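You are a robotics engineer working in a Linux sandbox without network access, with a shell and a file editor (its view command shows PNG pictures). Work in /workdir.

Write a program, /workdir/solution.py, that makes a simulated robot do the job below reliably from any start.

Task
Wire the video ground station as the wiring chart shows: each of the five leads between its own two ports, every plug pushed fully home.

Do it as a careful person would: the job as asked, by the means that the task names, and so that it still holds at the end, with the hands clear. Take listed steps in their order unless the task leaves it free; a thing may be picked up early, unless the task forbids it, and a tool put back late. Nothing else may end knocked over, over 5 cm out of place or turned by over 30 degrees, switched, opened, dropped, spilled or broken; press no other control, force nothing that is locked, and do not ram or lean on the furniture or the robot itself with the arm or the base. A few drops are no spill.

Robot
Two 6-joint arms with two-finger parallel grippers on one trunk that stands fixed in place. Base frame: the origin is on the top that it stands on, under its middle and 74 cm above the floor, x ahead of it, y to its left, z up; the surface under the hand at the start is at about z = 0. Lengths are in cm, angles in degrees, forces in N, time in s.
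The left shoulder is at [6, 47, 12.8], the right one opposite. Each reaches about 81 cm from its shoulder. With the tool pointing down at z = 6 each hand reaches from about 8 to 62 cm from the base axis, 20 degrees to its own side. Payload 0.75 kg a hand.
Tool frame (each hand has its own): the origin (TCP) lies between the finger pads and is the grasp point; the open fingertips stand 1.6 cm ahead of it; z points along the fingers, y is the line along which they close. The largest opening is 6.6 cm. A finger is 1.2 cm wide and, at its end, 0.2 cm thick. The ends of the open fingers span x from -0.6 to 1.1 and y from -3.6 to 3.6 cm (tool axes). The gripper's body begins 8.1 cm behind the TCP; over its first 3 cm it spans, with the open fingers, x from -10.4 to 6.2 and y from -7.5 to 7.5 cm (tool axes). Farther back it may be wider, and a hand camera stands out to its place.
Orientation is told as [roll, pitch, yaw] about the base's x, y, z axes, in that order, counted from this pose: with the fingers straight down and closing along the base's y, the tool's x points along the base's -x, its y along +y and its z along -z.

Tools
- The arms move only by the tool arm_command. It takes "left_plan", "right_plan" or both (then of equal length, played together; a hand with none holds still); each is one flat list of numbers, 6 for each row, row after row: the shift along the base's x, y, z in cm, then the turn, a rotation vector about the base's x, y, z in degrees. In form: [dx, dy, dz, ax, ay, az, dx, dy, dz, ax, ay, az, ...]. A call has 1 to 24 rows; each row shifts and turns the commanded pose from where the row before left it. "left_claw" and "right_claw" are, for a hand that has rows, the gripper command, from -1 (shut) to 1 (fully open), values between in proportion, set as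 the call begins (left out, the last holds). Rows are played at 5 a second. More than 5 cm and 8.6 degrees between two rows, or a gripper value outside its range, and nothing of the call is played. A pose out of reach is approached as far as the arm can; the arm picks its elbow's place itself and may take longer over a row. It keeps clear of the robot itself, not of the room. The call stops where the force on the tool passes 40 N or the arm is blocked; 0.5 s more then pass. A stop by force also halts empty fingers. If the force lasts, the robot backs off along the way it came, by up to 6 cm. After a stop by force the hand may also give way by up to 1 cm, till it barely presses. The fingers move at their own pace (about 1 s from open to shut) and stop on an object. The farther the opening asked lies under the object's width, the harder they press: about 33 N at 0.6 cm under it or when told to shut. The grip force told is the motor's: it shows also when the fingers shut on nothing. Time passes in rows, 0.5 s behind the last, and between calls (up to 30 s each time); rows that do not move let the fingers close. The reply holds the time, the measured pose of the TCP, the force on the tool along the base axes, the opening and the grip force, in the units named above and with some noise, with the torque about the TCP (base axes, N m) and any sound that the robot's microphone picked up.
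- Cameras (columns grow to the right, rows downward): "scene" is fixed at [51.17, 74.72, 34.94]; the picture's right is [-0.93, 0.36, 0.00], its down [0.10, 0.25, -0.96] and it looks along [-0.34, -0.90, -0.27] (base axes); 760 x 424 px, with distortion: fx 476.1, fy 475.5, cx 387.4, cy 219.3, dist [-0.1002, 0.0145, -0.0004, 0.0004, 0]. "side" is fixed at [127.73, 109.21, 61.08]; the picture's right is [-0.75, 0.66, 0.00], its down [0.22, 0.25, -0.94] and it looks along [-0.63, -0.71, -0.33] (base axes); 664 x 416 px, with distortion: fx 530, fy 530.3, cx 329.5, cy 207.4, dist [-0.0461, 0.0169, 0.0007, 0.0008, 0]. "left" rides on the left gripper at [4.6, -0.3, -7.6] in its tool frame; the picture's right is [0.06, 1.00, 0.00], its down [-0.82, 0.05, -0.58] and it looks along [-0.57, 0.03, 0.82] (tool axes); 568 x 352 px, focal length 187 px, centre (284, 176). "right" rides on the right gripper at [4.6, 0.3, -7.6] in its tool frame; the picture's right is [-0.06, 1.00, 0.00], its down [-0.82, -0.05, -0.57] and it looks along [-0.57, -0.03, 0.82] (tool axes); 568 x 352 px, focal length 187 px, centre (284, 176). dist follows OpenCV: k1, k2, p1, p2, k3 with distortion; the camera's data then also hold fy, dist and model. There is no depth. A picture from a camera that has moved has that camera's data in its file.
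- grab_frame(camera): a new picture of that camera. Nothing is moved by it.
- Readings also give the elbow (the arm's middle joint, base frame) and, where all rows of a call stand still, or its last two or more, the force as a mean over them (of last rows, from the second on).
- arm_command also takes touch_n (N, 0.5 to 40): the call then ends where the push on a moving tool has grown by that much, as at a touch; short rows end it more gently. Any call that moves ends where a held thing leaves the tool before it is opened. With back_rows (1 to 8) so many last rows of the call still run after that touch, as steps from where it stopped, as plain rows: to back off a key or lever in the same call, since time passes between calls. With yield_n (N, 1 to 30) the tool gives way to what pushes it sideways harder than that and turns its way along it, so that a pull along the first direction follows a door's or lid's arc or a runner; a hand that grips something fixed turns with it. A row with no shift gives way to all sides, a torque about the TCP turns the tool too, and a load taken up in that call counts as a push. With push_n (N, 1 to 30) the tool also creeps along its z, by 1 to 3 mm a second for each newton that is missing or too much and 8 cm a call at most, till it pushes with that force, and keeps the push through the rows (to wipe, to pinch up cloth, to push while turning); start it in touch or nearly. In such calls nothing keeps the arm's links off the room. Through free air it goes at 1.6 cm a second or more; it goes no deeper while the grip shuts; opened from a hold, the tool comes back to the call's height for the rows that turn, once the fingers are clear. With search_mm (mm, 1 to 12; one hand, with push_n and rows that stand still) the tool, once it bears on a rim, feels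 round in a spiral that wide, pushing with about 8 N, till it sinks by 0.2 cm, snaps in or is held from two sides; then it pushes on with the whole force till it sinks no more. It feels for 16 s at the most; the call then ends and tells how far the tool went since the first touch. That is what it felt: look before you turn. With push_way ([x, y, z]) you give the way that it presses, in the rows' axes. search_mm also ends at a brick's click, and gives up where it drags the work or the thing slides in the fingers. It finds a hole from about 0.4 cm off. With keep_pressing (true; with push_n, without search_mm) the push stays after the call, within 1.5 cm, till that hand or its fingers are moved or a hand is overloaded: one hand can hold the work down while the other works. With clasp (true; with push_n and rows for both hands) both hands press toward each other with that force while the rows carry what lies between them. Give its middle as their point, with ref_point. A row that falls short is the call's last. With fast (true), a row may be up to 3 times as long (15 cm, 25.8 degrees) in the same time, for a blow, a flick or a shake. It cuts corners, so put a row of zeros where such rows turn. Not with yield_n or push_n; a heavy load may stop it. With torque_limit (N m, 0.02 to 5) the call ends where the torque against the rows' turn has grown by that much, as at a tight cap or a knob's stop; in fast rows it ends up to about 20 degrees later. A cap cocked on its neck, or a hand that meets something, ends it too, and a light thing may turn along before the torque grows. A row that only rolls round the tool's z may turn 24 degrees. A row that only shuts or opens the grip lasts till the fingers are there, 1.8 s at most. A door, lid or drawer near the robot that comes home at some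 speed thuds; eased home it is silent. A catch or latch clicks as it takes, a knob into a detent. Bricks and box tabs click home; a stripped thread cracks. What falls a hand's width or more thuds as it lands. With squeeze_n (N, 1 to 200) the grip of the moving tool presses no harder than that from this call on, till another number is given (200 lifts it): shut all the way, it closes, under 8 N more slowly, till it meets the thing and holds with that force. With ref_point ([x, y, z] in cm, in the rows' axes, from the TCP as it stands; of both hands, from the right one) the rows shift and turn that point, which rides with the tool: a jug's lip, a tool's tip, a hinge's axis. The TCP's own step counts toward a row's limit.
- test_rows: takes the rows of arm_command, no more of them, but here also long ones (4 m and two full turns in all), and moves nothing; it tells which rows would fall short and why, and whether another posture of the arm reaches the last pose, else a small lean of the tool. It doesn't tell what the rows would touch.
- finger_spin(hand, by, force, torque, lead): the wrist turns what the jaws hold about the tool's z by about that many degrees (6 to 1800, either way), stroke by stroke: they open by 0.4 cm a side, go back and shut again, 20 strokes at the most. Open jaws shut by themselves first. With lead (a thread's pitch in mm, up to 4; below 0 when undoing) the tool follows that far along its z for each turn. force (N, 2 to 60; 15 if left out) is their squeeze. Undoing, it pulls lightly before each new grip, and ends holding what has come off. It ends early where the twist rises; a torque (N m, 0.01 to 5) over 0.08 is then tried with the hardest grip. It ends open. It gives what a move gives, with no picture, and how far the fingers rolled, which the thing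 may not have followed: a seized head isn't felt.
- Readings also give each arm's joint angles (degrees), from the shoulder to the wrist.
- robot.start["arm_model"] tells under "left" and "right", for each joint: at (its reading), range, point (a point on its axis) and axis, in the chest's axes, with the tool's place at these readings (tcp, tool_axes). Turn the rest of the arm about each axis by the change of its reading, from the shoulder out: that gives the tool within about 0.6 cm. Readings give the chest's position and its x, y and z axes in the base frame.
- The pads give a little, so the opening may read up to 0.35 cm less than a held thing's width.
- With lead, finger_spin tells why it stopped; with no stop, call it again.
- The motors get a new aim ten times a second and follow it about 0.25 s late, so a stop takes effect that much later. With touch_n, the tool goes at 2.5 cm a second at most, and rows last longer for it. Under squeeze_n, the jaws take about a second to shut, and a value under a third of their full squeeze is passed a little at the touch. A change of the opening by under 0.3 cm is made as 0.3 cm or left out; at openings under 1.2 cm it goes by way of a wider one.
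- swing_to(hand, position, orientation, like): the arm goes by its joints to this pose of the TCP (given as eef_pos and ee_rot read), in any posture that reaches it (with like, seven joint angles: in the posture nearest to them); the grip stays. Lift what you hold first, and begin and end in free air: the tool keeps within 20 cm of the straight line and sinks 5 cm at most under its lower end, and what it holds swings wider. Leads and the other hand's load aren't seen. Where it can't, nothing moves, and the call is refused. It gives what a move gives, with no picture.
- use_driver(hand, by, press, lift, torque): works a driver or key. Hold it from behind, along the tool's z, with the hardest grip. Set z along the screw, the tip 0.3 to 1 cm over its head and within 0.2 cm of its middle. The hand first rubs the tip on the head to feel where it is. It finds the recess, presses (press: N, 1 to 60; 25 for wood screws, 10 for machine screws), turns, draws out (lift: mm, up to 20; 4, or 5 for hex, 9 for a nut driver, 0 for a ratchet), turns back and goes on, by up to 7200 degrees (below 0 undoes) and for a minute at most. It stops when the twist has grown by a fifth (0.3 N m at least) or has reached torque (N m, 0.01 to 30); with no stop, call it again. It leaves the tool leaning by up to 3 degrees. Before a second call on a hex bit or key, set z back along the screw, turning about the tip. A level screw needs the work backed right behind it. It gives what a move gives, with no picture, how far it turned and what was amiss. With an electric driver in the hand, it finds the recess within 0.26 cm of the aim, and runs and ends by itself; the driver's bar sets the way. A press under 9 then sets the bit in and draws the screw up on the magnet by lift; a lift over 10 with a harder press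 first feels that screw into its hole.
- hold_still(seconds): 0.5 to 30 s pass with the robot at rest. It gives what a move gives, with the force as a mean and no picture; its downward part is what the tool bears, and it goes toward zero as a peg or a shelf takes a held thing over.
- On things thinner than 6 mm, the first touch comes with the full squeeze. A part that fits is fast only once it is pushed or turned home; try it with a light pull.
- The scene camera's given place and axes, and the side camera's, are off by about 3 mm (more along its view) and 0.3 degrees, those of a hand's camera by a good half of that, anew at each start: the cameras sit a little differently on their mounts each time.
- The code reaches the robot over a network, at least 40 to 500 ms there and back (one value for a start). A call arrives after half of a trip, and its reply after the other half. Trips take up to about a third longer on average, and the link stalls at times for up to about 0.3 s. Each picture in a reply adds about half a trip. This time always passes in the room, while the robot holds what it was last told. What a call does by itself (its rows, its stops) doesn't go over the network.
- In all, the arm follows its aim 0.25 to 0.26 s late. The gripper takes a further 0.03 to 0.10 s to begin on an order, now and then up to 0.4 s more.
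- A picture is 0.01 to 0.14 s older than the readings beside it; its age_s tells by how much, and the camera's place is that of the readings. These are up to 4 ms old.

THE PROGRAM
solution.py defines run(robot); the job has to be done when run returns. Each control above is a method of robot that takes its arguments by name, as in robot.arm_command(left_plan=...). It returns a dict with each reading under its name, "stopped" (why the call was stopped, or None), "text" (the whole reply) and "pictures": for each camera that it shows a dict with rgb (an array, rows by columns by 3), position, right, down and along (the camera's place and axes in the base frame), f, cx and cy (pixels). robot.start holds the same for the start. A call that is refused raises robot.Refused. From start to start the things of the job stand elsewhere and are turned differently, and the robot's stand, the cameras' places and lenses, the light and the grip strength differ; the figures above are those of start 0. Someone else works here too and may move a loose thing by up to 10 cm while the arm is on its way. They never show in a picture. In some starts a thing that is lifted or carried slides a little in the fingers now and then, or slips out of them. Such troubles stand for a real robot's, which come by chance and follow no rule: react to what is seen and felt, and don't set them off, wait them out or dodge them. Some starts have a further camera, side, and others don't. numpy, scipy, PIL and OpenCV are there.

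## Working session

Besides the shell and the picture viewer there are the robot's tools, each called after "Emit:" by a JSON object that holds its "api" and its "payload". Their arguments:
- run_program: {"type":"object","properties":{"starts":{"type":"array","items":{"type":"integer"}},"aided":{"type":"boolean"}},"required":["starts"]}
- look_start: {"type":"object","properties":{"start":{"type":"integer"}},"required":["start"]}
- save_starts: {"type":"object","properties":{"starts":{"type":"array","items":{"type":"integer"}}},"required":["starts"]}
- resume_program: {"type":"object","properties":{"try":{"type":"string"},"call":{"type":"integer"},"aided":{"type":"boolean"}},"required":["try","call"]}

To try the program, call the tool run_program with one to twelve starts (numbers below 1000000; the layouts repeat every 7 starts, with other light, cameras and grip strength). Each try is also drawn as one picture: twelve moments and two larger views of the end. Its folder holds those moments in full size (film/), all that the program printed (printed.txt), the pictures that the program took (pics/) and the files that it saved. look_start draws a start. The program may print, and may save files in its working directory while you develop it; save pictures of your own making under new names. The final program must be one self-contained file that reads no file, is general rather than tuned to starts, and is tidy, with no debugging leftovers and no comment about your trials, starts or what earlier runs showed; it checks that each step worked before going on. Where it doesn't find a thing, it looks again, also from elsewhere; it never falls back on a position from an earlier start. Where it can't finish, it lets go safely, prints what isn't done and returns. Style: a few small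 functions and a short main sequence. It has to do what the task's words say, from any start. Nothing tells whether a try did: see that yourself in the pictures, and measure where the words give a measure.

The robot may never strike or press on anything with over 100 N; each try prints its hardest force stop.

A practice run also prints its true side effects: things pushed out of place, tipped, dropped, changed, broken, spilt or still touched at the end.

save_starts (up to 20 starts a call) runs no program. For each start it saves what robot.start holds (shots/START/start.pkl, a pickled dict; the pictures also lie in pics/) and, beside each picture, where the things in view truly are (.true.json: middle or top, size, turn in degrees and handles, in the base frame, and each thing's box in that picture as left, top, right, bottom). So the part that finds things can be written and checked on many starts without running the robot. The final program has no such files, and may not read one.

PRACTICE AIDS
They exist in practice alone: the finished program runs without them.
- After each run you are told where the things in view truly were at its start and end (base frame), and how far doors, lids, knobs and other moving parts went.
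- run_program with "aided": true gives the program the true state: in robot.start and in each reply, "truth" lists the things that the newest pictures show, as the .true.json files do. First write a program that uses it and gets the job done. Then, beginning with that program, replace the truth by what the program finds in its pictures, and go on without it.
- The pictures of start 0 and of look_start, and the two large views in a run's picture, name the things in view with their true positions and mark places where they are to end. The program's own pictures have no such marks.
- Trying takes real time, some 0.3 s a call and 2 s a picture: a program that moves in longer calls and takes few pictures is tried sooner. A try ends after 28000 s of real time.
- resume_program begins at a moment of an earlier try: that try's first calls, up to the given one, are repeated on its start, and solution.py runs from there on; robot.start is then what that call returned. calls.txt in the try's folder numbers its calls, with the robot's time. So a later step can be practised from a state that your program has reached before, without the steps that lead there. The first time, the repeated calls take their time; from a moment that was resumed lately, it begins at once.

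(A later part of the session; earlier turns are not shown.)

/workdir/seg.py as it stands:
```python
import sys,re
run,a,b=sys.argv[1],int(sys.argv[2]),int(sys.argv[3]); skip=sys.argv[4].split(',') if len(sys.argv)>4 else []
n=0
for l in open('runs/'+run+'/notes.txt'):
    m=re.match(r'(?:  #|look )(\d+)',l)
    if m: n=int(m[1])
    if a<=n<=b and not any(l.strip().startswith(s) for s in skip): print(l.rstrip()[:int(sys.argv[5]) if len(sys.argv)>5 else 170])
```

View /workdir/runs/009_start8/film.png

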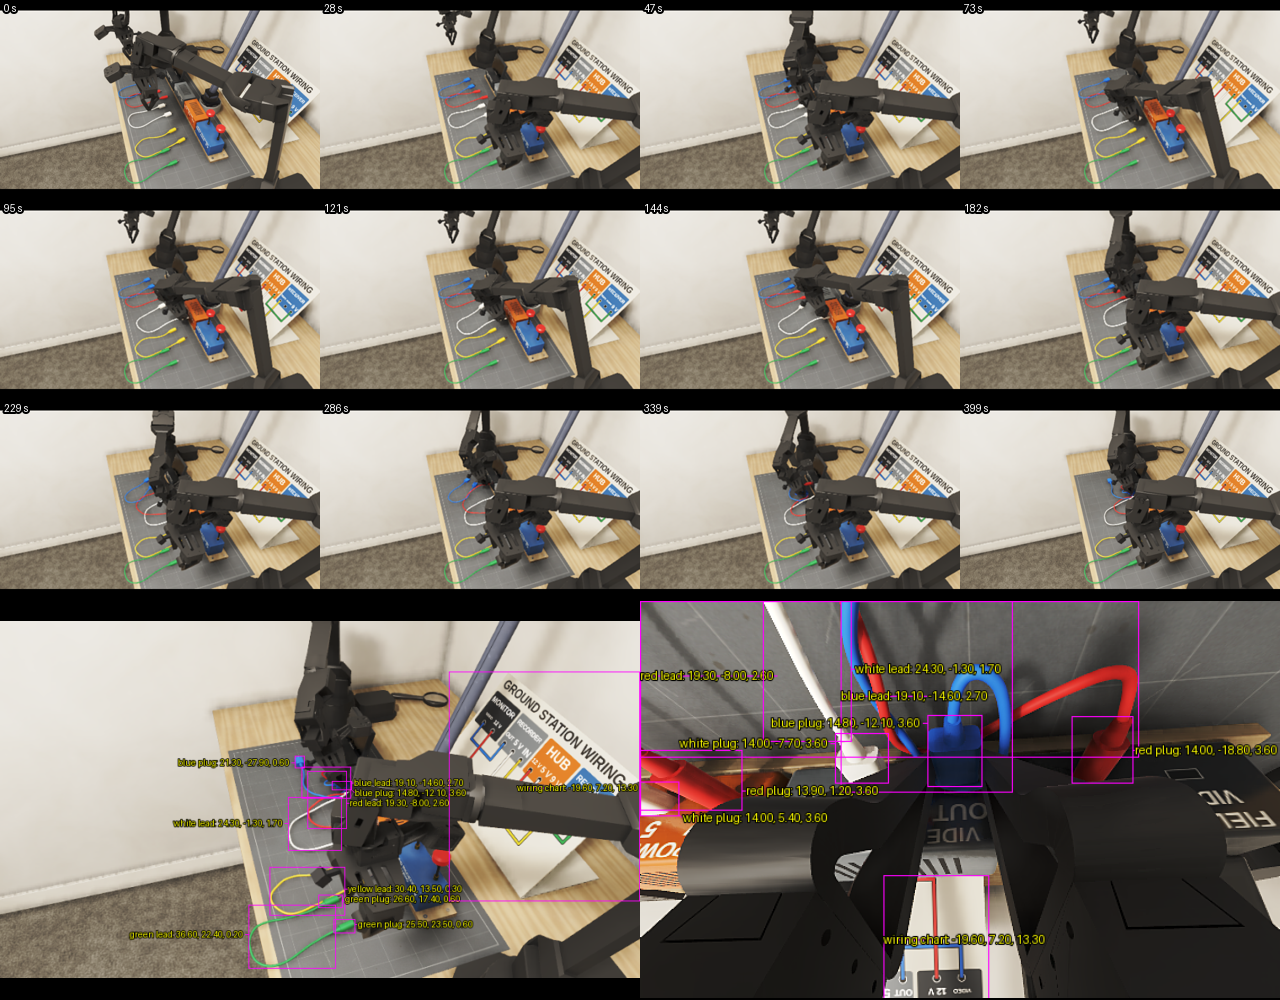

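```bash
cd /workdir && for a in "009_start7 54 104" "009_start10 53 104"; do python seg.py $a 'cand,look,test,  #,miss' 200 | cut -c1-200; echo; done
```

```text
  #54 t=89 l 9x [ 0.08  0.06 -0.02 -0.06 -0.04  0.07] p=[16.03, 6.5, 5.04] r=[-4.4, -31.4, -176.9] F=[4.5, -7.1, -2.2] o=1.65 w=-123.2
lean [-0.52 -0.01 -0.02] [0.1  0.06 0.03] [ 4.5 -7.1 -2.2] [0. 0. 0.]
  #55 t=90 l 2x [-0.25  0.   -0.    0.    0.    0.  ] p=[15.78, 6.51, 5.04] r=[-4.5, -31.4, -176.9] F=[4.9, -7.7, -2.9] o=1.65 w=-123.1
lean [-0.27 -0.02 -0.02] [ 0.02  0.06 -0.02] [ 4.9 -7.7 -2.9] [0. 0. 0.]
  #56 t=92 l 2x [-0.25  0.   -0.    0.   -0.    0.  ] p=[15.53, 6.58, 5.03] r=[-4.5, -31.4, -176.9] F=[3.9, -7.7, -1.0] o=1.65 w=-123.0
lean [-0.02 -0.09 -0.03] [ 0.02  0.06 -0.02] [ 3.9 -7.7 -1. ] [0. 0. 0.]
  #57 t=93 l 2x [-0.27 -0.05  0.02 -0.1  -0.02  0.01] p=[15.48, 6.53, 5.07] r=[-4.6, -31.4, -176.6] F=[4.4, -6.5, -2.6] o=1.65 w=-122.6
lean [ 0.03 -0.03  0.02] [-0.06  0.04  0.23] [ 4.4 -6.5 -2.6] [0.   0.53 0.  ]
  #58 t=94 l 2x [-0.6  -0.07  0.02  0.09  0.3  -0.6 ] p=[15.37, 6.55, 5.05] r=[-4.3, -31.4, -176.5] F=[6.5, -7.9, -3.0] o=1.65 w=-122.7
lean [ 0.14 -0.04 -0.  ] [0.2  0.04 0.48] [ 6.5 -7.9 -3. ] [2.   0.53 0.  ]
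  #59 t=95 l 2x [-0.11  0.    0.    0.   -0.    0.  ] p=[15.36, 6.56, 5.05] r=[-4.2, -31.3, -176.5] F=[7.1, -7.6, -3.2] o=1.65 w=-122.7
lean [ 0.14 -0.04 -0.01] [0.28 0.14 0.54] [ 7.1 -7.6 -3.2] [2.   0.53 0.  ]
  #60 t=96 l 2x [-0.56 -0.06  0.02  0.1   0.3  -0.6 ] p=[15.29, 6.57, 5.05] r=[-4.4, -31.2, -176.1] F=[6.8, -3.6, -4.4] o=1.65 w=-122.3
lean [ 0.21 -0.04 -0.01] [0.11 0.21 0.85] [ 6.8 -3.6 -4.4] [4.   0.54 0.  ]
  #61 t=97 l 2x [-0.62 -0.05  0.02  0.1   0.29 -0.6 ] p=[15.25, 6.58, 5.05] r=[-4.5, -31.2, -176.1] F=[8.1, -3.9, -4.8] o=1.65 w=-122.2
lean [ 0.25 -0.06 -0.01] [0.03 0.21 0.8 ] [ 8.1 -3.9 -4.8] [6.   0.55 0.  ]
  #62 t=98 l 2x [-0.6  -0.06  0.02  0.07  0.29 -0.6 ] p=[15.23, 6.62, 5.06] r=[-4.4, -31.2, -176.3] F=[11.8, -6.5, -4.5] o=1.65 w=-122.4
lean [ 0.27 -0.1  -0.  ] [0.11 0.22 0.65] [11.8 -6.5 -4.5] [8.  0.7 0. ]
  #63 t=100 l 2x [-0.6  -0.1   0.04 -0.01  0.28 -0.59] p=[15.22, 6.63, 5.06] r=[-4.4, -31.2, -176.3] F=[14.5, -5.3, -5.7] o=1.65 w=-122.4
lean [ 0.28 -0.11 -0.  ] [0.11 0.22 0.65] [14.5 -5.3 -5.7] [10.    1.31  0.  ]
  #64 t=101 l 2x [-0.59 -0.1   0.04 -0.03  0.27 -0.59] p=[15.21, 6.65, 5.05] r=[-4.4, -31.2, -176.3] F=[15.2, -3.7, -7.7] o=1.65 w=-122.4
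lean [ 0.29 -0.13 -0.01] [0.11 0.22 0.65] [15.2 -3.7 -7.7] [12.    2.01  0.  ]
  #65 t=102 l 2x [-0.6  -0.11  0.05 -0.06  0.27 -0.58] p=[15.05, 6.62, 5.06] r=[-4.2, -31.2, -176.7] F=[16.1, -1.5, -5.7] o=1.65 w=-122.6
lean [ 0.45 -0.11 -0.  ] [0.27 0.25 0.35] [16.1 -1.5 -5.7] [14.    2.91  0.  ]
  #66 t=103 l 2x [-0.19 -0.05  0.02 -0.13 -0.02  0.02] p=[15.04, 6.62, 5.06] r=[-4.2, -31.2, -176.7] F=[17.0, -1.4, -6.4] o=1.65 w=-122.6
lean [ 0.46 -0.11 -0.  ] [0.27 0.25 0.35] [17.  -1.4 -6.4] [14.    3.61  0.  ]
  #67 t=104 l 2x [-0.6  -0.08  0.04 -0.02  0.27 -0.58] p=[15.03, 6.63, 5.06] r=[-4.2, -31.2, -176.7] F=[17.1, -0.6, -6.6] o=1.65 w=-122.6
lean [ 0.47 -0.12 -0.  ] [0.27 0.25 0.35] [17.1 -0.6 -6.6] [16.    4.31  0.  ]
  #68 t=105 l 2x [-0.6  -0.08  0.05 -0.04  0.27 -0.58] p=[15.0, 6.65, 5.05] r=[-4.3, -31.2, -176.6] F=[19.9, 1.5, -6.9] o=1.65 w=-122.5
lean [ 0.5  -0.14 -0.01] [0.19 0.25 0.4 ] [19.9  1.5 -6.9] [18.   5.1  0. ]
  #69 t=106 l 2x [-0.63 -0.08  0.05 -0.05  0.27 -0.58] p=[14.95, 6.67, 5.06] r=[-4.3, -31.2, -176.6] F=[21.7, 1.3, -6.6] o=1.65 w=-122.5
lean [ 0.55 -0.16 -0.  ] [0.19 0.25 0.4 ] [21.7  1.3 -6.6] [20.  6.  0.]
  #70 t=108 l 2x [-0.6   0.02  0.02  0.13  0.28 -0.6 ] p=[14.98, 6.48, 5.11] r=[-4.2, -31.2, -176.8] F=[1.5, -3.4, 2.0] o=1.65 w=-122.4 ['stopped in row 2 (left hand): the arm was blocked; the command
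leaned [0.52 0.03 0.05] [ 1.5 -3.4  2. ] 22.00 False stopped in row 2 (left hand): the arm was blocked; the commanded pose is now the measured one
  #71 t=111 l 15x [0. 0. 0. 0. 0. 0.] p=[14.68, 6.77, 5.08] r=[-2.4, -28.5, -171.3] F=[1.3, -4.3, 0.2] o=1.65 w=-118.1 ['stopped in row 15 (left hand): the arm was blocked; the commanded pose is now t
PRINT builtin [ 0.72  0.07 -0.08] [ 1.3 -4.3  0.2] False stopped in row 15 (left hand): the arm was blocked; the commanded pose is now the measured one
  #72 t=113 l 2x [0. 0. 0. 0. 0. 0.] p=[14.68, 6.76, 5.08] r=[-2.3, -28.5, -171.5] F=[0.5, -3.4, -0.2] o=1.65 w=-118.2
PRINT after [ 0.72  0.07 -0.08] [ 0.5 -3.4 -0.2]
find_tip [0.86 0.86 0.86 0.86 0.86] [-0.04  0.01  0.01] [-0.24  0.07  0.37] [14.31  5.46  3.72] hd 186.7 pitch 2.8 TRUE d=[-0.06 -0.    0.02] yaw 187.0 pitch 3
depth [0.69 0.04 0.01]
lean [0.69 0.04 0.01] [1.63 2.89 6.62] [ 0.5 -3.4 -0.2] [0. 0. 0.]
  #74 t=114 l 2x [ 0.25  0.   -0.    0.    0.    0.  ] p=[14.68, 6.76, 5.08] r=[-2.2, -28.5, -171.6] F=[-0.3, -2.3, 0.0] o=1.65 w=-118.3
lean [0.69 0.04 0.01] [1.72 2.9  6.57] [-0.3 -2.3  0. ] [0. 0. 0.]
  #75 t=116 l 2x [ 0.25  0.   -0.    0.    0.    0.  ] p=[14.68, 6.75, 5.08] r=[-2.2, -28.5, -171.7] F=[-3.6, 1.3, -2.4] o=1.65 w=-118.4
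lean [0.69 0.04 0.01] [1.72 2.91 6.47] [-3.6  1.3 -2.4] [0. 0. 0.]
  #76 t=117 l 2x [ 0.25  0.01 -0.    0.01  0.   -0.  ] p=[14.68, 6.74, 5.09] r=[-2.1, -28.5, -171.9] F=[-4.0, -0.7, -2.4] o=1.65 w=-118.5
lean [0.7  0.05 0.02] [1.81 2.92 6.31] [-4.  -0.7 -2.4] [ 0.   -0.05  0.  ]
  #77 t=118 l 2x [ 0.55  0.08 -0.01 -0.08 -0.3   0.6 ] p=[14.67, 6.72, 5.09] r=[-2.4, -28.7, -171.9] F=[-6.0, 2.1, -2.8] o=1.65 w=-118.6
lean [0.71 0.06 0.02] [1.56 2.71 6.16] [-6.   2.1 -2.8] [-2.   -0.16  0.  ]
  #78 t=119 l 2x [ 0.54  0.1  -0.02 -0.06 -0.29  0.6 ] p=[14.67, 6.71, 5.09] r=[-2.4, -28.7, -172.0] F=[-6.7, -1.1, -0.7] o=1.65 w=-118.6
lean [0.71 0.06 0.02] [1.56 2.71 6.06] [-6.7 -1.1 -0.7] [-4.   -0.33  0.  ]
  #79 t=120 l 2x [ 0.55  0.11 -0.02 -0.05 -0.29  0.6 ] p=[14.67, 6.69, 5.09] r=[-2.3, -28.7, -172.1] F=[-9.1, -2.1, -1.0] o=1.65 w=-118.7
lean [0.71 0.08 0.02] [1.65 2.72 6.01] [-9.1 -2.1 -1. ] [-6.   -0.56  0.  ]
  #80 t=121 l 2x [ 0.56  0.14 -0.02 -0.01 -0.28  0.59] p=[14.67, 6.68, 5.1] r=[-2.3, -28.7, -172.2] F=[-10.1, -4.0, 1.8] o=1.65 w=-118.8
lean [0.71 0.09 0.03] [1.65 2.73 5.91] [-10.1  -4.    1.8] [-8.   -0.99  0.  ]
  #81 t=122 l 2x [ 0.56  0.15 -0.03  0.01 -0.28  0.59] p=[14.7, 6.64, 5.09] r=[-2.2, -28.7, -172.2] F=[-11.0, -3.5, 1.7] o=1.65 w=-118.8
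lean [0.68 0.13 0.02] [1.74 2.73 5.96] [-11.   -3.5   1.7] [-10.    -1.47   0.  ]
  #82 t=124 l 2x [ 0.6   0.21 -0.04  0.1  -0.26  0.58] p=[18.53, 7.7, 4.81] r=[-2.2, -26.9, -168.0] F=[0.5, -1.2, 0.7] o=1.65 w=-118.7
lean [-3.23 -0.75 -0.32] [ 1.52  4.3  10.24] [ 0.5 -1.2  0.7] [-12.   -2.4   0. ]
leaned [-3.23 -0.75 -0.32] [ 0.5 -1.2  0.7] -12.00 False None
  #83 t=125 l 2x [-0.31  0.31 -0.12  0.24  0.36  0.08] p=[18.49, 7.83, 4.71] r=[-2.5, -27.0, -167.9] F=[2.0, -4.4, -1.0] o=1.65 w=-118.7
find_tip [0.97 0.97 0.97 0.97 0.97] [-0.02  0.02  0.02] [-0.24 -0.44  0.47] [18.25  6.61  3.32] hd 190.2 pitch 4.3 TRUE d=[-0.03 -0.05  0.03] yaw 191.0 pitch 4
  #85 t=128 l 11x [ -2.52  -1.39   0.2    1.18   4.38 -10.13] p=[16.16, 6.68, 4.36] r=[-5.6, -31.8, -176.1] F=[4.5, -7.4, -2.0] o=1.65 w=-123.3
  #86 t=131 l 9x [-0.19 -0.24  0.55 -1.15 -0.02 -0.13] p=[16.03, 6.42, 4.91] r=[-4.2, -31.9, -177.1] F=[3.7, -7.9, -2.6] o=1.65 w=-123.8
  #87 t=133 l 9x [-0.08 -0.02  0.05  0.03 -0.03  0.17] p=[15.97, 6.46, 4.99] r=[-4.2, -31.9, -177.1] F=[4.8, -7.7, -2.0] o=1.65 w=-123.7
find_tip [0.97 0.97 0.97 0.97 0.97] [-0.02  0.02  0.02] [-0.21 -0.49  0.59] [15.51  5.19  3.54] hd 179.8 pitch -0.3 TRUE d=[-0.06 -0.08  0.04] yaw 180.0 pitch 0
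lean [-0.48  0.04 -0.05] [ 0.26 -0.34 -0.14] [ 4.8 -7.7 -2. ] [0. 0. 0.]
  #89 t=135 l 2x [-0.25 -0.    0.01 -0.01  0.    0.  ] p=[15.75, 6.43, 5.0] r=[-4.2, -31.9, -177.2] F=[3.9, -7.4, -2.1] o=1.65 w=-123.5
lean [-0.26  0.07 -0.04] [ 0.26 -0.33 -0.24] [ 3.9 -7.4 -2.1] [ 0.   -0.    0.11]
  #90 t=136 l 2x [-0.24  0.03 -0.01  0.05  0.01 -0.  ] p=[15.49, 6.44, 5.05] r=[-4.2, -31.8, -177.2] F=[4.4, -7.0, -2.2] o=1.65 w=-123.4
lean [-0.01  0.06  0.  ] [ 0.25 -0.24 -0.24] [ 4.4 -7.  -2.2] [ 0.   -0.25  0.13]
  #91 t=137 l 2x [-0.24  0.02 -0.    0.03  0.   -0.  ] p=[15.44, 6.48, 5.06] r=[-4.2, -31.7, -176.9] F=[5.3, -8.3, -1.5] o=1.65 w=-123.2
lean [0.04 0.03 0.01] [ 0.25 -0.16  0.07] [ 5.3 -8.3 -1.5] [ 0.   -0.41  0.13]
  #92 t=139 l 2x [-0.6  -0.07  0.02  0.09  0.3  -0.6 ] p=[15.37, 6.52, 5.04] r=[-4.1, -31.5, -176.6] F=[5.5, -6.3, -2.1] o=1.65 w=-122.9
lean [ 0.11  0.01 -0.02] [0.34 0.03 0.43] [ 5.5 -6.3 -2.1] [ 2.   -0.41  0.13]
  #93 t=140 l 2x [-0.62 -0.06  0.02  0.1   0.29 -0.6 ] p=[15.24, 6.58, 5.05] r=[-4.2, -31.5, -176.3] F=[8.6, -8.8, -3.0] o=1.65 w=-122.6
lean [ 0.23 -0.04 -0.01] [0.26 0.   0.68] [ 8.6 -8.8 -3. ] [ 4.   -0.41  0.13]
  #94 t=141 l 2x [-0.13  0.    0.   -0.   -0.    0.  ] p=[15.24, 6.58, 5.05] r=[-4.1, -31.5, -176.3] F=[9.7, -7.5, -2.8] o=1.65 w=-122.6
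lean [ 0.23 -0.04 -0.01] [0.34 0.01 0.73] [ 9.7 -7.5 -2.8] [ 4.   -0.39  0.13]
  #95 t=142 l 2x [-0.55 -0.05  0.02  0.1   0.29 -0.6 ] p=[15.23, 6.6, 5.05] r=[-4.1, -31.5, -176.3] F=[8.2, -3.6, -4.7] o=1.65 w=-122.6
lean [ 0.24 -0.06 -0.01] [0.34 0.01 0.73] [ 8.2 -3.6 -4.7] [ 6.   -0.39  0.13]
  #96 t=143 l 2x [-0.57 -0.06  0.02  0.07  0.29 -0.6 ] p=[15.21, 6.64, 5.07] r=[-4.3, -31.5, -176.1] F=[7.5, -1.1, -8.0] o=1.65 w=-122.4
lean [ 0.26 -0.1   0.01] [ 0.18 -0.01  0.83] [ 7.5 -1.1 -8. ] [ 8.   -0.21  0.13]
  #97 t=144 l 2x [-0.6  -0.09  0.04 -0.01  0.28 -0.59] p=[15.21, 6.65, 5.07] r=[-4.4, -31.4, -176.1] F=[10.2, 0.6, -7.3] o=1.65 w=-122.4
lean [ 0.26 -0.11  0.01] [0.08 0.09 0.79] [10.2  0.6 -7.3] [10.    0.36  0.13]
  #98 t=145 l 2x [-0.58 -0.1   0.04 -0.03  0.27 -0.58] p=[15.2, 6.67, 5.06] r=[-4.3, -31.4, -176.2] F=[13.5, -1.8, -6.9] o=1.65 w=-122.5
lean [ 0.27 -0.13 -0.  ] [0.17 0.1  0.74] [13.5 -1.8 -6.9] [12.    1.08  0.13]
  #99 t=147 l 2x [-0.6  -0.11  0.05 -0.07  0.27 -0.58] p=[15.04, 6.65, 5.06] r=[-4.2, -31.5, -176.7] F=[15.4, -3.8, -4.2] o=1.65 w=-122.8
lean [ 0.44 -0.13  0.  ] [0.25 0.03 0.28] [15.4 -3.8 -4.2] [14.    2.    0.13]
  #100 t=148 l 2x [-0.2  -0.07  0.03 -0.17 -0.02  0.03] p=[15.02, 6.65, 5.06] r=[-4.2, -31.5, -176.7] F=[17.0, -1.0, -5.5] o=1.65 w=-122.8
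lean [ 0.46 -0.13  0.  ] [0.25 0.03 0.28] [17.  -1.  -5.5] [14.    2.91  0.13]
  #101 t=149 l 2x [-0.61 -0.1   0.05 -0.06  0.27 -0.58] p=[15.01, 6.67, 5.05] r=[-4.2, -31.5, -176.6] F=[17.7, 0.2, -6.6] o=1.65 w=-122.7
lean [ 0.47 -0.15 -0.01] [0.25 0.02 0.38] [17.7  0.2 -6.6] [16.    3.81  0.13]
  #102 t=150 l 2x [-0.06 -0.1   0.03 -0.21 -0.02  0.03] p=[15.0, 6.67, 5.05] r=[-4.2, -31.5, -176.6] F=[18.4, 1.2, -2.4] o=1.65 w=-122.7
lean [ 0.48 -0.15 -0.01] [0.25 0.02 0.38] [18.4  1.2 -2.4] [16.    4.87  0.13]
  #103 t=151 l 2x [-0.06 -0.1   0.03 -0.21 -0.02  0.03] p=[14.98, 6.65, 5.08] r=[-4.1, -31.5, -176.9] F=[18.1, 5.2, -5.5] o=1.65 w=-122.9
lean [ 0.5  -0.14  0.02] [0.33 0.05 0.13] [18.1  5.2 -5.5] [16.    5.93  0.13]
  #104 t=152 l 2x [-0.58 -0.01  0.02  0.11  0.28 -0.6 ] p=[14.97, 6.66, 5.07] r=[-4.1, -31.5, -176.9] F=[19.3, 5.4, -6.1] o=1.65 w=-122.9
lean [ 0.51 -0.15  0.01] [0.33 0.05 0.13] [19.3  5.4 -6.1] [18.    6.    0.13]

  #53 t=93 l 9x [-0.   -0.14  1.04 -0.88 -0.64  0.3 ] p=[15.22, 4.81, 4.2] r=[1.5, -27.1, 177.7] F=[3.8, -8.0, -3.0] o=1.68 w=-125.5
find_tip [0.9 0.9 0.9 0.9 0.9] [0.03 0.01 0.02] [-0.14 -1.02  0.13] [15.01  5.17  3.54] hd 179.9 pitch -0.0 TRUE d=[-0.    0.    0.04] yaw 180.0 pitch 0
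lean [-0.54 -0.01 -0.05] [-0.36 -0.01 -0.07] [ 3.8 -8.  -3. ] [0. 0. 0.]
  #55 t=95 l 2x [-0.25 -0.    0.01 -0.02  0.    0.  ] p=[14.97, 4.82, 4.26] r=[1.6, -27.0, 177.7] F=[3.3, -7.9, -2.7] o=1.68 w=-125.3
lean [-0.29 -0.02  0.  ] [-0.27  0.09 -0.02] [ 3.3 -7.9 -2.7] [0.   0.   0.13]
  #56 t=96 l 2x [-0.25  0.    0.    0.   -0.    0.  ] p=[14.67, 4.8, 4.32] r=[1.8, -26.9, 177.5] F=[4.1, -8.0, -2.0] o=1.68 w=-125.3
lean [0.01 0.   0.06] [-0.08  0.19 -0.12] [ 4.1 -8.  -2. ] [0.   0.   0.13]
  #57 t=97 l 2x [-0.25  0.01 -0.02  0.03 -0.   -0.  ] p=[14.62, 4.82, 4.29] r=[1.9, -26.8, 177.6] F=[3.9, -8.8, -1.6] o=1.68 w=-125.2
lean [ 0.05 -0.01  0.03] [0.   0.29 0.02] [ 3.9 -8.8 -1.6] [ 0.    0.   -0.07]
  #58 t=98 l 2x [-0.64 -0.06  0.01  0.11  0.3  -0.63] p=[14.51, 4.85, 4.3] r=[1.6, -26.8, 178.1] F=[6.1, -7.7, -3.3] o=1.68 w=-124.6
lean [ 0.16 -0.03  0.03] [-0.28  0.3   0.37] [ 6.1 -7.7 -3.3] [ 2.    0.   -0.07]
  #59 t=100 l 2x [-0.11  0.    0.    0.   -0.    0.  ] p=[14.51, 4.85, 4.31] r=[1.6, -26.8, 178.0] F=[6.3, -7.7, -3.9] o=1.68 w=-124.6
lean [ 0.16 -0.04  0.04] [-0.28  0.3   0.27] [ 6.3 -7.7 -3.9] [ 2.    0.   -0.07]
  #60 t=101 l 2x [-0.59 -0.05  0.01  0.11  0.29 -0.62] p=[14.5, 4.84, 4.31] r=[1.6, -26.8, 178.1] F=[7.4, -7.8, -4.2] o=1.68 w=-124.6
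lean [ 0.17 -0.02  0.04] [-0.28  0.3   0.37] [ 7.4 -7.8 -4.2] [ 4.    0.   -0.11]
  #61 t=102 l 2x [-0.6  -0.04  0.01  0.12  0.29 -0.63] p=[14.43, 4.79, 4.3] r=[1.7, -26.6, 178.1] F=[7.8, -7.0, -5.3] o=1.68 w=-124.5
lean [0.24 0.03 0.03] [-0.19  0.5   0.42] [ 7.8 -7.  -5.3] [ 6.    0.   -0.14]
  #62 t=104 l 2x [-0.66 -0.03  0.01  0.12  0.29 -0.62] p=[14.4, 4.77, 4.31] r=[1.7, -26.6, 178.1] F=[10.9, -8.0, -6.2] o=1.68 w=-124.4
lean [0.27 0.05 0.04] [-0.19  0.5   0.42] [10.9 -8.  -6.2] [ 8.    0.   -0.14]
  #63 t=105 l 2x [-0.62 -0.01  0.01  0.15  0.29 -0.63] p=[14.39, 4.75, 4.31] r=[1.6, -26.6, 178.3] F=[12.7, -7.9, -6.9] o=1.68 w=-124.2
lean [0.27 0.08 0.03] [-0.29  0.51  0.57] [12.7 -7.9 -6.9] [10.   -0.13 -0.14]
  #64 t=106 l 2x [-0.59  0.02 -0.    0.2   0.3  -0.64] p=[14.38, 4.74, 4.31] r=[1.6, -26.6, 178.3] F=[15.4, -8.5, -8.6] o=1.68 w=-124.2
lean [0.28 0.09 0.03] [-0.29  0.51  0.57] [15.4 -8.5 -8.6] [12.   -0.51 -0.14]
  #65 t=107 l 2x [-0.58  0.04 -0.    0.22  0.3  -0.64] p=[14.37, 4.75, 4.33] r=[1.6, -26.6, 178.3] F=[16.1, -10.4, -8.3] o=1.68 w=-124.1
lean [0.29 0.08 0.05] [-0.29  0.51  0.57] [ 16.1 -10.4  -8.3] [14.   -0.98 -0.14]
  #66 t=108 l 2x [-0.58  0.04 -0.01  0.22  0.29 -0.64] p=[14.35, 4.74, 4.34] r=[1.5, -26.6, 178.4] F=[19.1, -12.5, -7.3] o=1.68 w=-124.0
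lean [0.31 0.09 0.06] [-0.38  0.51  0.62] [ 19.1 -12.5  -7.3] [16.   -1.35 -0.29]
  #67 t=110 l 2x [-0.59  0.06 -0.03  0.26  0.29 -0.64] p=[14.34, 4.73, 4.35] r=[1.6, -26.6, 178.4] F=[20.3, -10.9, -8.0] o=1.68 w=-124.0
lean [0.32 0.1  0.07] [-0.3   0.51  0.67] [ 20.3 -10.9  -8. ] [18.   -1.83 -0.53]
  #68 t=111 l 2x [-0.57  0.09 -0.04  0.3   0.28 -0.65] p=[14.14, 4.73, 4.39] r=[1.5, -26.9, 178.2] F=[21.6, -12.1, -8.2] o=1.68 w=-124.1
lean [0.53 0.09 0.13] [-0.38  0.21  0.43] [ 21.6 -12.1  -8.2] [20.   -2.44 -0.87]
  #69 t=112 l 2x [-0.18  0.11 -0.1   0.22 -0.03 -0.03] p=[14.11, 4.72, 4.4] r=[1.5, -26.9, 178.2] F=[25.2, -16.2, -5.6] o=1.68 w=-124.1
lean [0.56 0.1  0.14] [-0.38  0.21  0.43] [ 25.2 -16.2  -5.6] [20.   -2.93 -1.75]
  #70 t=114 l 2x [-0.58  0.12 -0.1   0.38  0.26 -0.66] p=[14.11, 4.82, 4.41] r=[1.5, -26.9, 178.3] F=[-3.5, 4.0, -3.1] o=1.68 w=-124.1 ['stopped in row 2 (left hand): the arm was blocked; the commande
leaned [0.56 0.   0.15] [-3.5  4.  -3.1] 22.00 False stopped in row 2 (left hand): the arm was blocked; the commanded pose is now the measured one
  #71 t=117 l 15x [0. 0. 0. 0. 0. 0.] p=[13.92, 5.06, 4.51] r=[2.6, -24.6, -175.7] F=[-3.2, 3.9, -1.7] o=1.68 w=-119.0 ['stopped in row 14 (left hand): the arm was blocked; the commanded pose is now t
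PRINT builtin [0.64 0.06 0.14] [-3.2  3.9 -1.7] False stopped in row 14 (left hand): the arm was blocked; the commanded pose is now the measured one
  #72 t=119 l 2x [0. 0. 0. 0. 0. 0.] p=[13.92, 5.06, 4.51] r=[2.7, -24.6, -175.9] F=[-1.9, 4.7, -1.7] o=1.68 w=-119.1
PRINT after [0.64 0.05 0.14] [-1.9  4.7 -1.7]
find_tip [0.84 0.84 0.84 0.84 0.84] [-0.06  0.01 -0.06] [-0.01  1.19  0.26] [13.76  5.36  3.76] hd 186.9 pitch 2.6 TRUE d=[-0.05 -0.   -0.04] yaw 187.0 pitch 4
depth [0.69 0.08 0.06]
lean [0.69 0.08 0.06] [0.28 2.58 6.86] [-1.9  4.7 -1.7] [0. 0. 0.]
  #74 t=120 l 2x [ 0.26  0.05 -0.04  0.1   0.01 -0.01] p=[13.93, 5.05, 4.5] r=[2.4, -24.8, -176.0] F=[-3.4, 5.0, -3.3] o=1.68 w=-119.2
lean [0.69 0.07 0.06] [0.03 2.37 6.63] [-3.4  5.  -3.3] [ 0.   -0.36 -0.21]
  #75 t=122 l 2x [ 0.26  0.04 -0.03  0.09  0.01 -0.01] p=[13.93, 5.04, 4.49] r=[2.2, -24.9, -176.2] F=[-4.8, 5.2, -1.8] o=1.68 w=-119.3
lean [0.7  0.06 0.05] [-0.13  2.25  6.33] [-4.8  5.2 -1.8] [ 0.   -0.66 -0.39]
  #76 t=123 l 2x [ 0.26  0.03 -0.02  0.07  0.01 -0.01] p=[13.93, 5.04, 4.49] r=[2.2, -25.0, -176.4] F=[-5.7, 4.7, -2.4] o=1.68 w=-119.5
lean [0.7  0.06 0.06] [-0.11  2.15  6.14] [-5.7  4.7 -2.4] [ 0.   -0.9  -0.51]
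  #77 t=124 l 2x [ 0.59  0.09 -0.03 -0.05 -0.29  0.62] p=[13.93, 5.04, 4.49] r=[2.1, -25.0, -176.5] F=[-6.8, 5.1, -2.5] o=1.68 w=-119.6
lean [0.7  0.05 0.06] [-0.19  2.14  5.99] [-6.8  5.1 -2.5] [-2.   -1.06 -0.67]
  #78 t=126 l 2x [ 0.59  0.09 -0.02 -0.07 -0.29  0.62] p=[13.93, 5.05, 4.48] r=[2.1, -25.1, -176.7] F=[-8.6, 6.6, 0.6] o=1.68 w=-119.8
lean [0.71 0.03 0.05] [-0.17  2.03  5.79] [-8.6  6.6  0.6] [-4.   -1.13 -0.84]
  #79 t=127 l 2x [ 0.58  0.09 -0.01 -0.09 -0.3   0.62] p=[13.93, 5.06, 4.49] r=[2.1, -25.1, -176.8] F=[-8.8, 2.7, 1.9] o=1.68 w=-119.8
lean [0.71 0.02 0.06] [-0.17  2.03  5.69] [-8.8  2.7  1.9] [-6.   -1.13 -0.95]
  #80 t=128 l 2x [ 0.58  0.1  -0.02 -0.07 -0.3   0.62] p=[13.94, 5.07, 4.49] r=[2.2, -25.1, -176.9] F=[-12.9, 7.3, -0.6] o=1.68 w=-120.0
lean [0.7  0.01 0.06] [-0.07  2.03  5.64] [-12.9   7.3  -0.6] [-8.   -1.13 -1.16]
  #81 t=129 l 2x [ 0.59  0.11 -0.02 -0.07 -0.3   0.62] p=[13.97, 5.07, 4.48] r=[2.2, -25.0, -176.8] F=[-11.7, 5.2, 3.8] o=1.68 w=-119.9
lean [0.66 0.01 0.05] [-0.08  2.13  5.74] [-11.7   5.2   3.8] [-10.    -1.13  -1.38]
  #82 t=131 l 2x [ 0.62  0.11 -0.01 -0.08 -0.3   0.62] p=[18.23, 5.8, 4.36] r=[2.6, -23.0, -172.2] F=[-1.6, 3.2, 0.6] o=1.68 w=-119.5
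lean [-3.71 -0.53 -0.16] [-0.17  4.3  10.44] [-1.6  3.2  0.6] [-12.    -1.13  -1.45]
leaned [-3.71 -0.53 -0.16] [-1.6  3.2  0.6] -12.00 False None
  #83 t=132 l 2x [-0.05  0.25  0.07  0.74  0.09 -0.06] p=[18.19, 5.83, 4.38] r=[2.5, -23.2, -172.2] F=[-0.9, 1.8, -1.2] o=1.68 w=-119.5
find_tip [0.95 0.95 0.96 0.96 0.95] [-0.04  0.01 -0.04] [-0.1   0.55  0.1 ] [18.01  6.12  3.59] hd 190.5 pitch 4.0 TRUE d=[-0.1  -0.05 -0.01] yaw 191.0 pitch 5
  #85 t=136 l 11x [ -2.83  -0.92  -0.06  -0.03   4.05 -10.46] p=[15.67, 5.02, 3.72] r=[1.2, -27.5, 177.9] F=[3.6, -8.0, -2.2] o=1.68 w=-126.3
  #86 t=138 l 9x [-0.31 -0.12  0.59 -0.41 -0.55 -0.07] p=[15.41, 4.89, 4.36] r=[1.6, -26.8, 177.6] F=[3.8, -7.2, -2.6] o=1.68 w=-125.7
find_tip [0.9 0.9 0.9 0.9 0.9] [-0.01  0.02 -0.04] [-0.03  0.28  0.24] [15.21  5.26  3.68] hd 179.9 pitch 0.3 TRUE d=[-0.1  -0.01 -0.02] yaw 180.0 pitch 2
  #88 t=142 l 9x [-0.17 -0.06 -0.07 -0.2   0.28  0.12] p=[15.35, 4.83, 4.34] r=[1.7, -27.1, 177.7] F=[3.1, -8.2, -1.1] o=1.68 w=-125.7
  #89 t=144 l 9x [-0.12 -0.02 -0.05 -0.13 -0.02 -0.04] p=[15.17, 4.75, 4.24] r=[1.7, -27.1, 177.7] F=[2.7, -7.6, -1.7] o=1.68 w=-125.5
lean [-0.49  0.05 -0.03] [-0.13 -0.02  0.04] [ 2.7 -7.6 -1.7] [0. 0. 0.]
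  #90 t=146 l 2x [-0.25  0.01 -0.    0.01  0.   -0.  ] p=[14.9, 4.77, 4.21] r=[1.8, -27.0, 177.7] F=[3.4, -6.0, -2.5] o=1.68 w=-125.4
lean [-0.22  0.03 -0.06] [-0.04  0.08  0.09] [ 3.4 -6.  -2.5] [ 0.   -0.06  0.  ]
  #91 t=147 l 2x [-0.25 -0.01  0.02 -0.03  0.    0.  ] p=[14.7, 4.73, 4.27] r=[1.8, -27.0, 177.7] F=[4.1, -7.0, -2.4] o=1.68 w=-125.2
lean [-0.02  0.07 -0.  ] [-0.04  0.08  0.09] [ 4.1 -7.  -2.4] [ 0.   -0.06  0.22]
  #92 t=148 l 2x [-0.24  0.03 -0.01  0.06  0.01 -0.01] p=[14.58, 4.76, 4.3] r=[1.8, -27.0, 177.9] F=[4.4, -7.1, -1.7] o=1.68 w=-125.0
lean [0.09 0.05 0.03] [-0.05  0.08  0.29] [ 4.4 -7.1 -1.7] [ 0.   -0.36  0.22]
  #93 t=149 l 2x [-0.25  0.01 -0.    0.02  0.   -0.  ] p=[14.53, 4.8, 4.31] r=[1.9, -26.9, 178.1] F=[4.3, -7.9, -2.8] o=1.68 w=-124.8
lean [0.14 0.02 0.03] [0.03 0.19 0.53] [ 4.3 -7.9 -2.8] [ 0.   -0.44  0.22]
  #94 t=151 l 2x [-0.64 -0.06  0.01  0.11  0.29 -0.63] p=[14.47, 4.82, 4.34] r=[2.0, -26.9, 178.1] F=[5.7, -5.6, -1.9] o=1.68 w=-124.7
lean [0.2  0.01 0.06] [0.12 0.19 0.58] [ 5.7 -5.6 -1.9] [ 2.   -0.44  0.22]
  #95 t=152 l 2x [-0.65 -0.04 -0.01  0.14  0.29 -0.63] p=[14.39, 4.84, 4.33] r=[2.0, -26.9, 178.1] F=[8.7, -7.1, -2.2] o=1.68 w=-124.7
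lean [ 0.28 -0.01  0.05] [0.12 0.19 0.58] [ 8.7 -7.1 -2.2] [ 4.   -0.44 -0.02]
  #96 t=153 l 2x [-0.67 -0.03 -0.    0.13  0.29 -0.63] p=[14.37, 4.84, 4.35] r=[2.2, -26.7, 178.2] F=[9.4, -5.4, -5.1] o=1.68 w=-124.7
lean [ 0.29 -0.    0.07] [0.29 0.39 0.78] [ 9.4 -5.4 -5.1] [ 6.   -0.44 -0.15]
  #97 t=154 l 2x [-0.6  -0.02 -0.01  0.15  0.29 -0.63] p=[14.36, 4.83, 4.35] r=[2.2, -26.7, 178.2] F=[10.1, -4.9, -5.2] o=1.68 w=-124.6
lean [0.3  0.01 0.07] [0.29 0.39 0.78] [10.1 -4.9 -5.2] [ 8.   -0.44 -0.41]
  #98 t=156 l 2x [-0.6  -0.01 -0.01  0.16  0.28 -0.63] p=[14.34, 4.79, 4.33] r=[2.2, -26.8, 178.4] F=[15.5, -11.2, -3.1] o=1.68 w=-124.5
lean [0.33 0.06 0.05] [0.28 0.3  0.98] [ 15.5 -11.2  -3.1] [10.   -0.44 -0.67]
  #99 t=157 l 2x [-0.6   0.01 -0.    0.17  0.29 -0.63] p=[14.33, 4.78, 4.33] r=[2.2, -26.8, 178.4] F=[15.9, -9.0, -6.6] o=1.68 w=-124.5
lean [0.34 0.07 0.05] [0.28 0.3  0.98] [15.9 -9.  -6.6] [12.   -0.61 -0.77]
  #100 t=158 l 2x [-0.59  0.03 -0.01  0.2   0.29 -0.64] p=[14.14, 4.75, 4.34] r=[2.2, -26.8, 178.2] F=[17.3, -11.2, -5.7] o=1.68 w=-124.5
lean [0.53 0.09 0.06] [0.29 0.29 0.78] [ 17.3 -11.2  -5.7] [14.   -0.89 -0.86]
  #101 t=159 l 2x [-0.17  0.07 -0.04  0.13 -0.   -0.02] p=[14.13, 4.75, 4.34] r=[2.0, -26.8, 178.7] F=[16.8, -7.6, -8.3] o=1.68 w=-124.0
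lean [0.53 0.1  0.06] [0.09 0.31 1.18] [16.8 -7.6 -8.3] [14.   -1.37 -1.07]
  #102 t=161 l 2x [-0.57  0.07 -0.03  0.28  0.29 -0.65] p=[14.09, 4.74, 4.34] r=[2.0, -26.9, 178.8] F=[21.6, -15.2, -4.7] o=1.68 w=-124.0
lean [0.58 0.12 0.06] [0.08 0.21 1.28] [ 21.6 -15.2  -4.7] [16.   -1.99 -1.25]
  #103 t=162 l 2x [-0.6   0.1  -0.04  0.32  0.29 -0.65] p=[13.64, 4.72, 4.33] r=[1.9, -26.9, 178.2] F=[21.0, -15.1, -6.9] o=1.68 w=-124.0 ['heard: snap']
leaned [1.03 0.11 0.05] [ 21.  -15.1  -6.9] 18.00 True None
  #104 t=164 l 6x [ 5.16 -0.16  0.23 -2.01 -2.84  6.34] p=[13.68, 4.84, 4.34] r=[2.4, -26.6, 178.0] F=[4.0, -7.3, -2.5] o=1.68 w=-124.3
```

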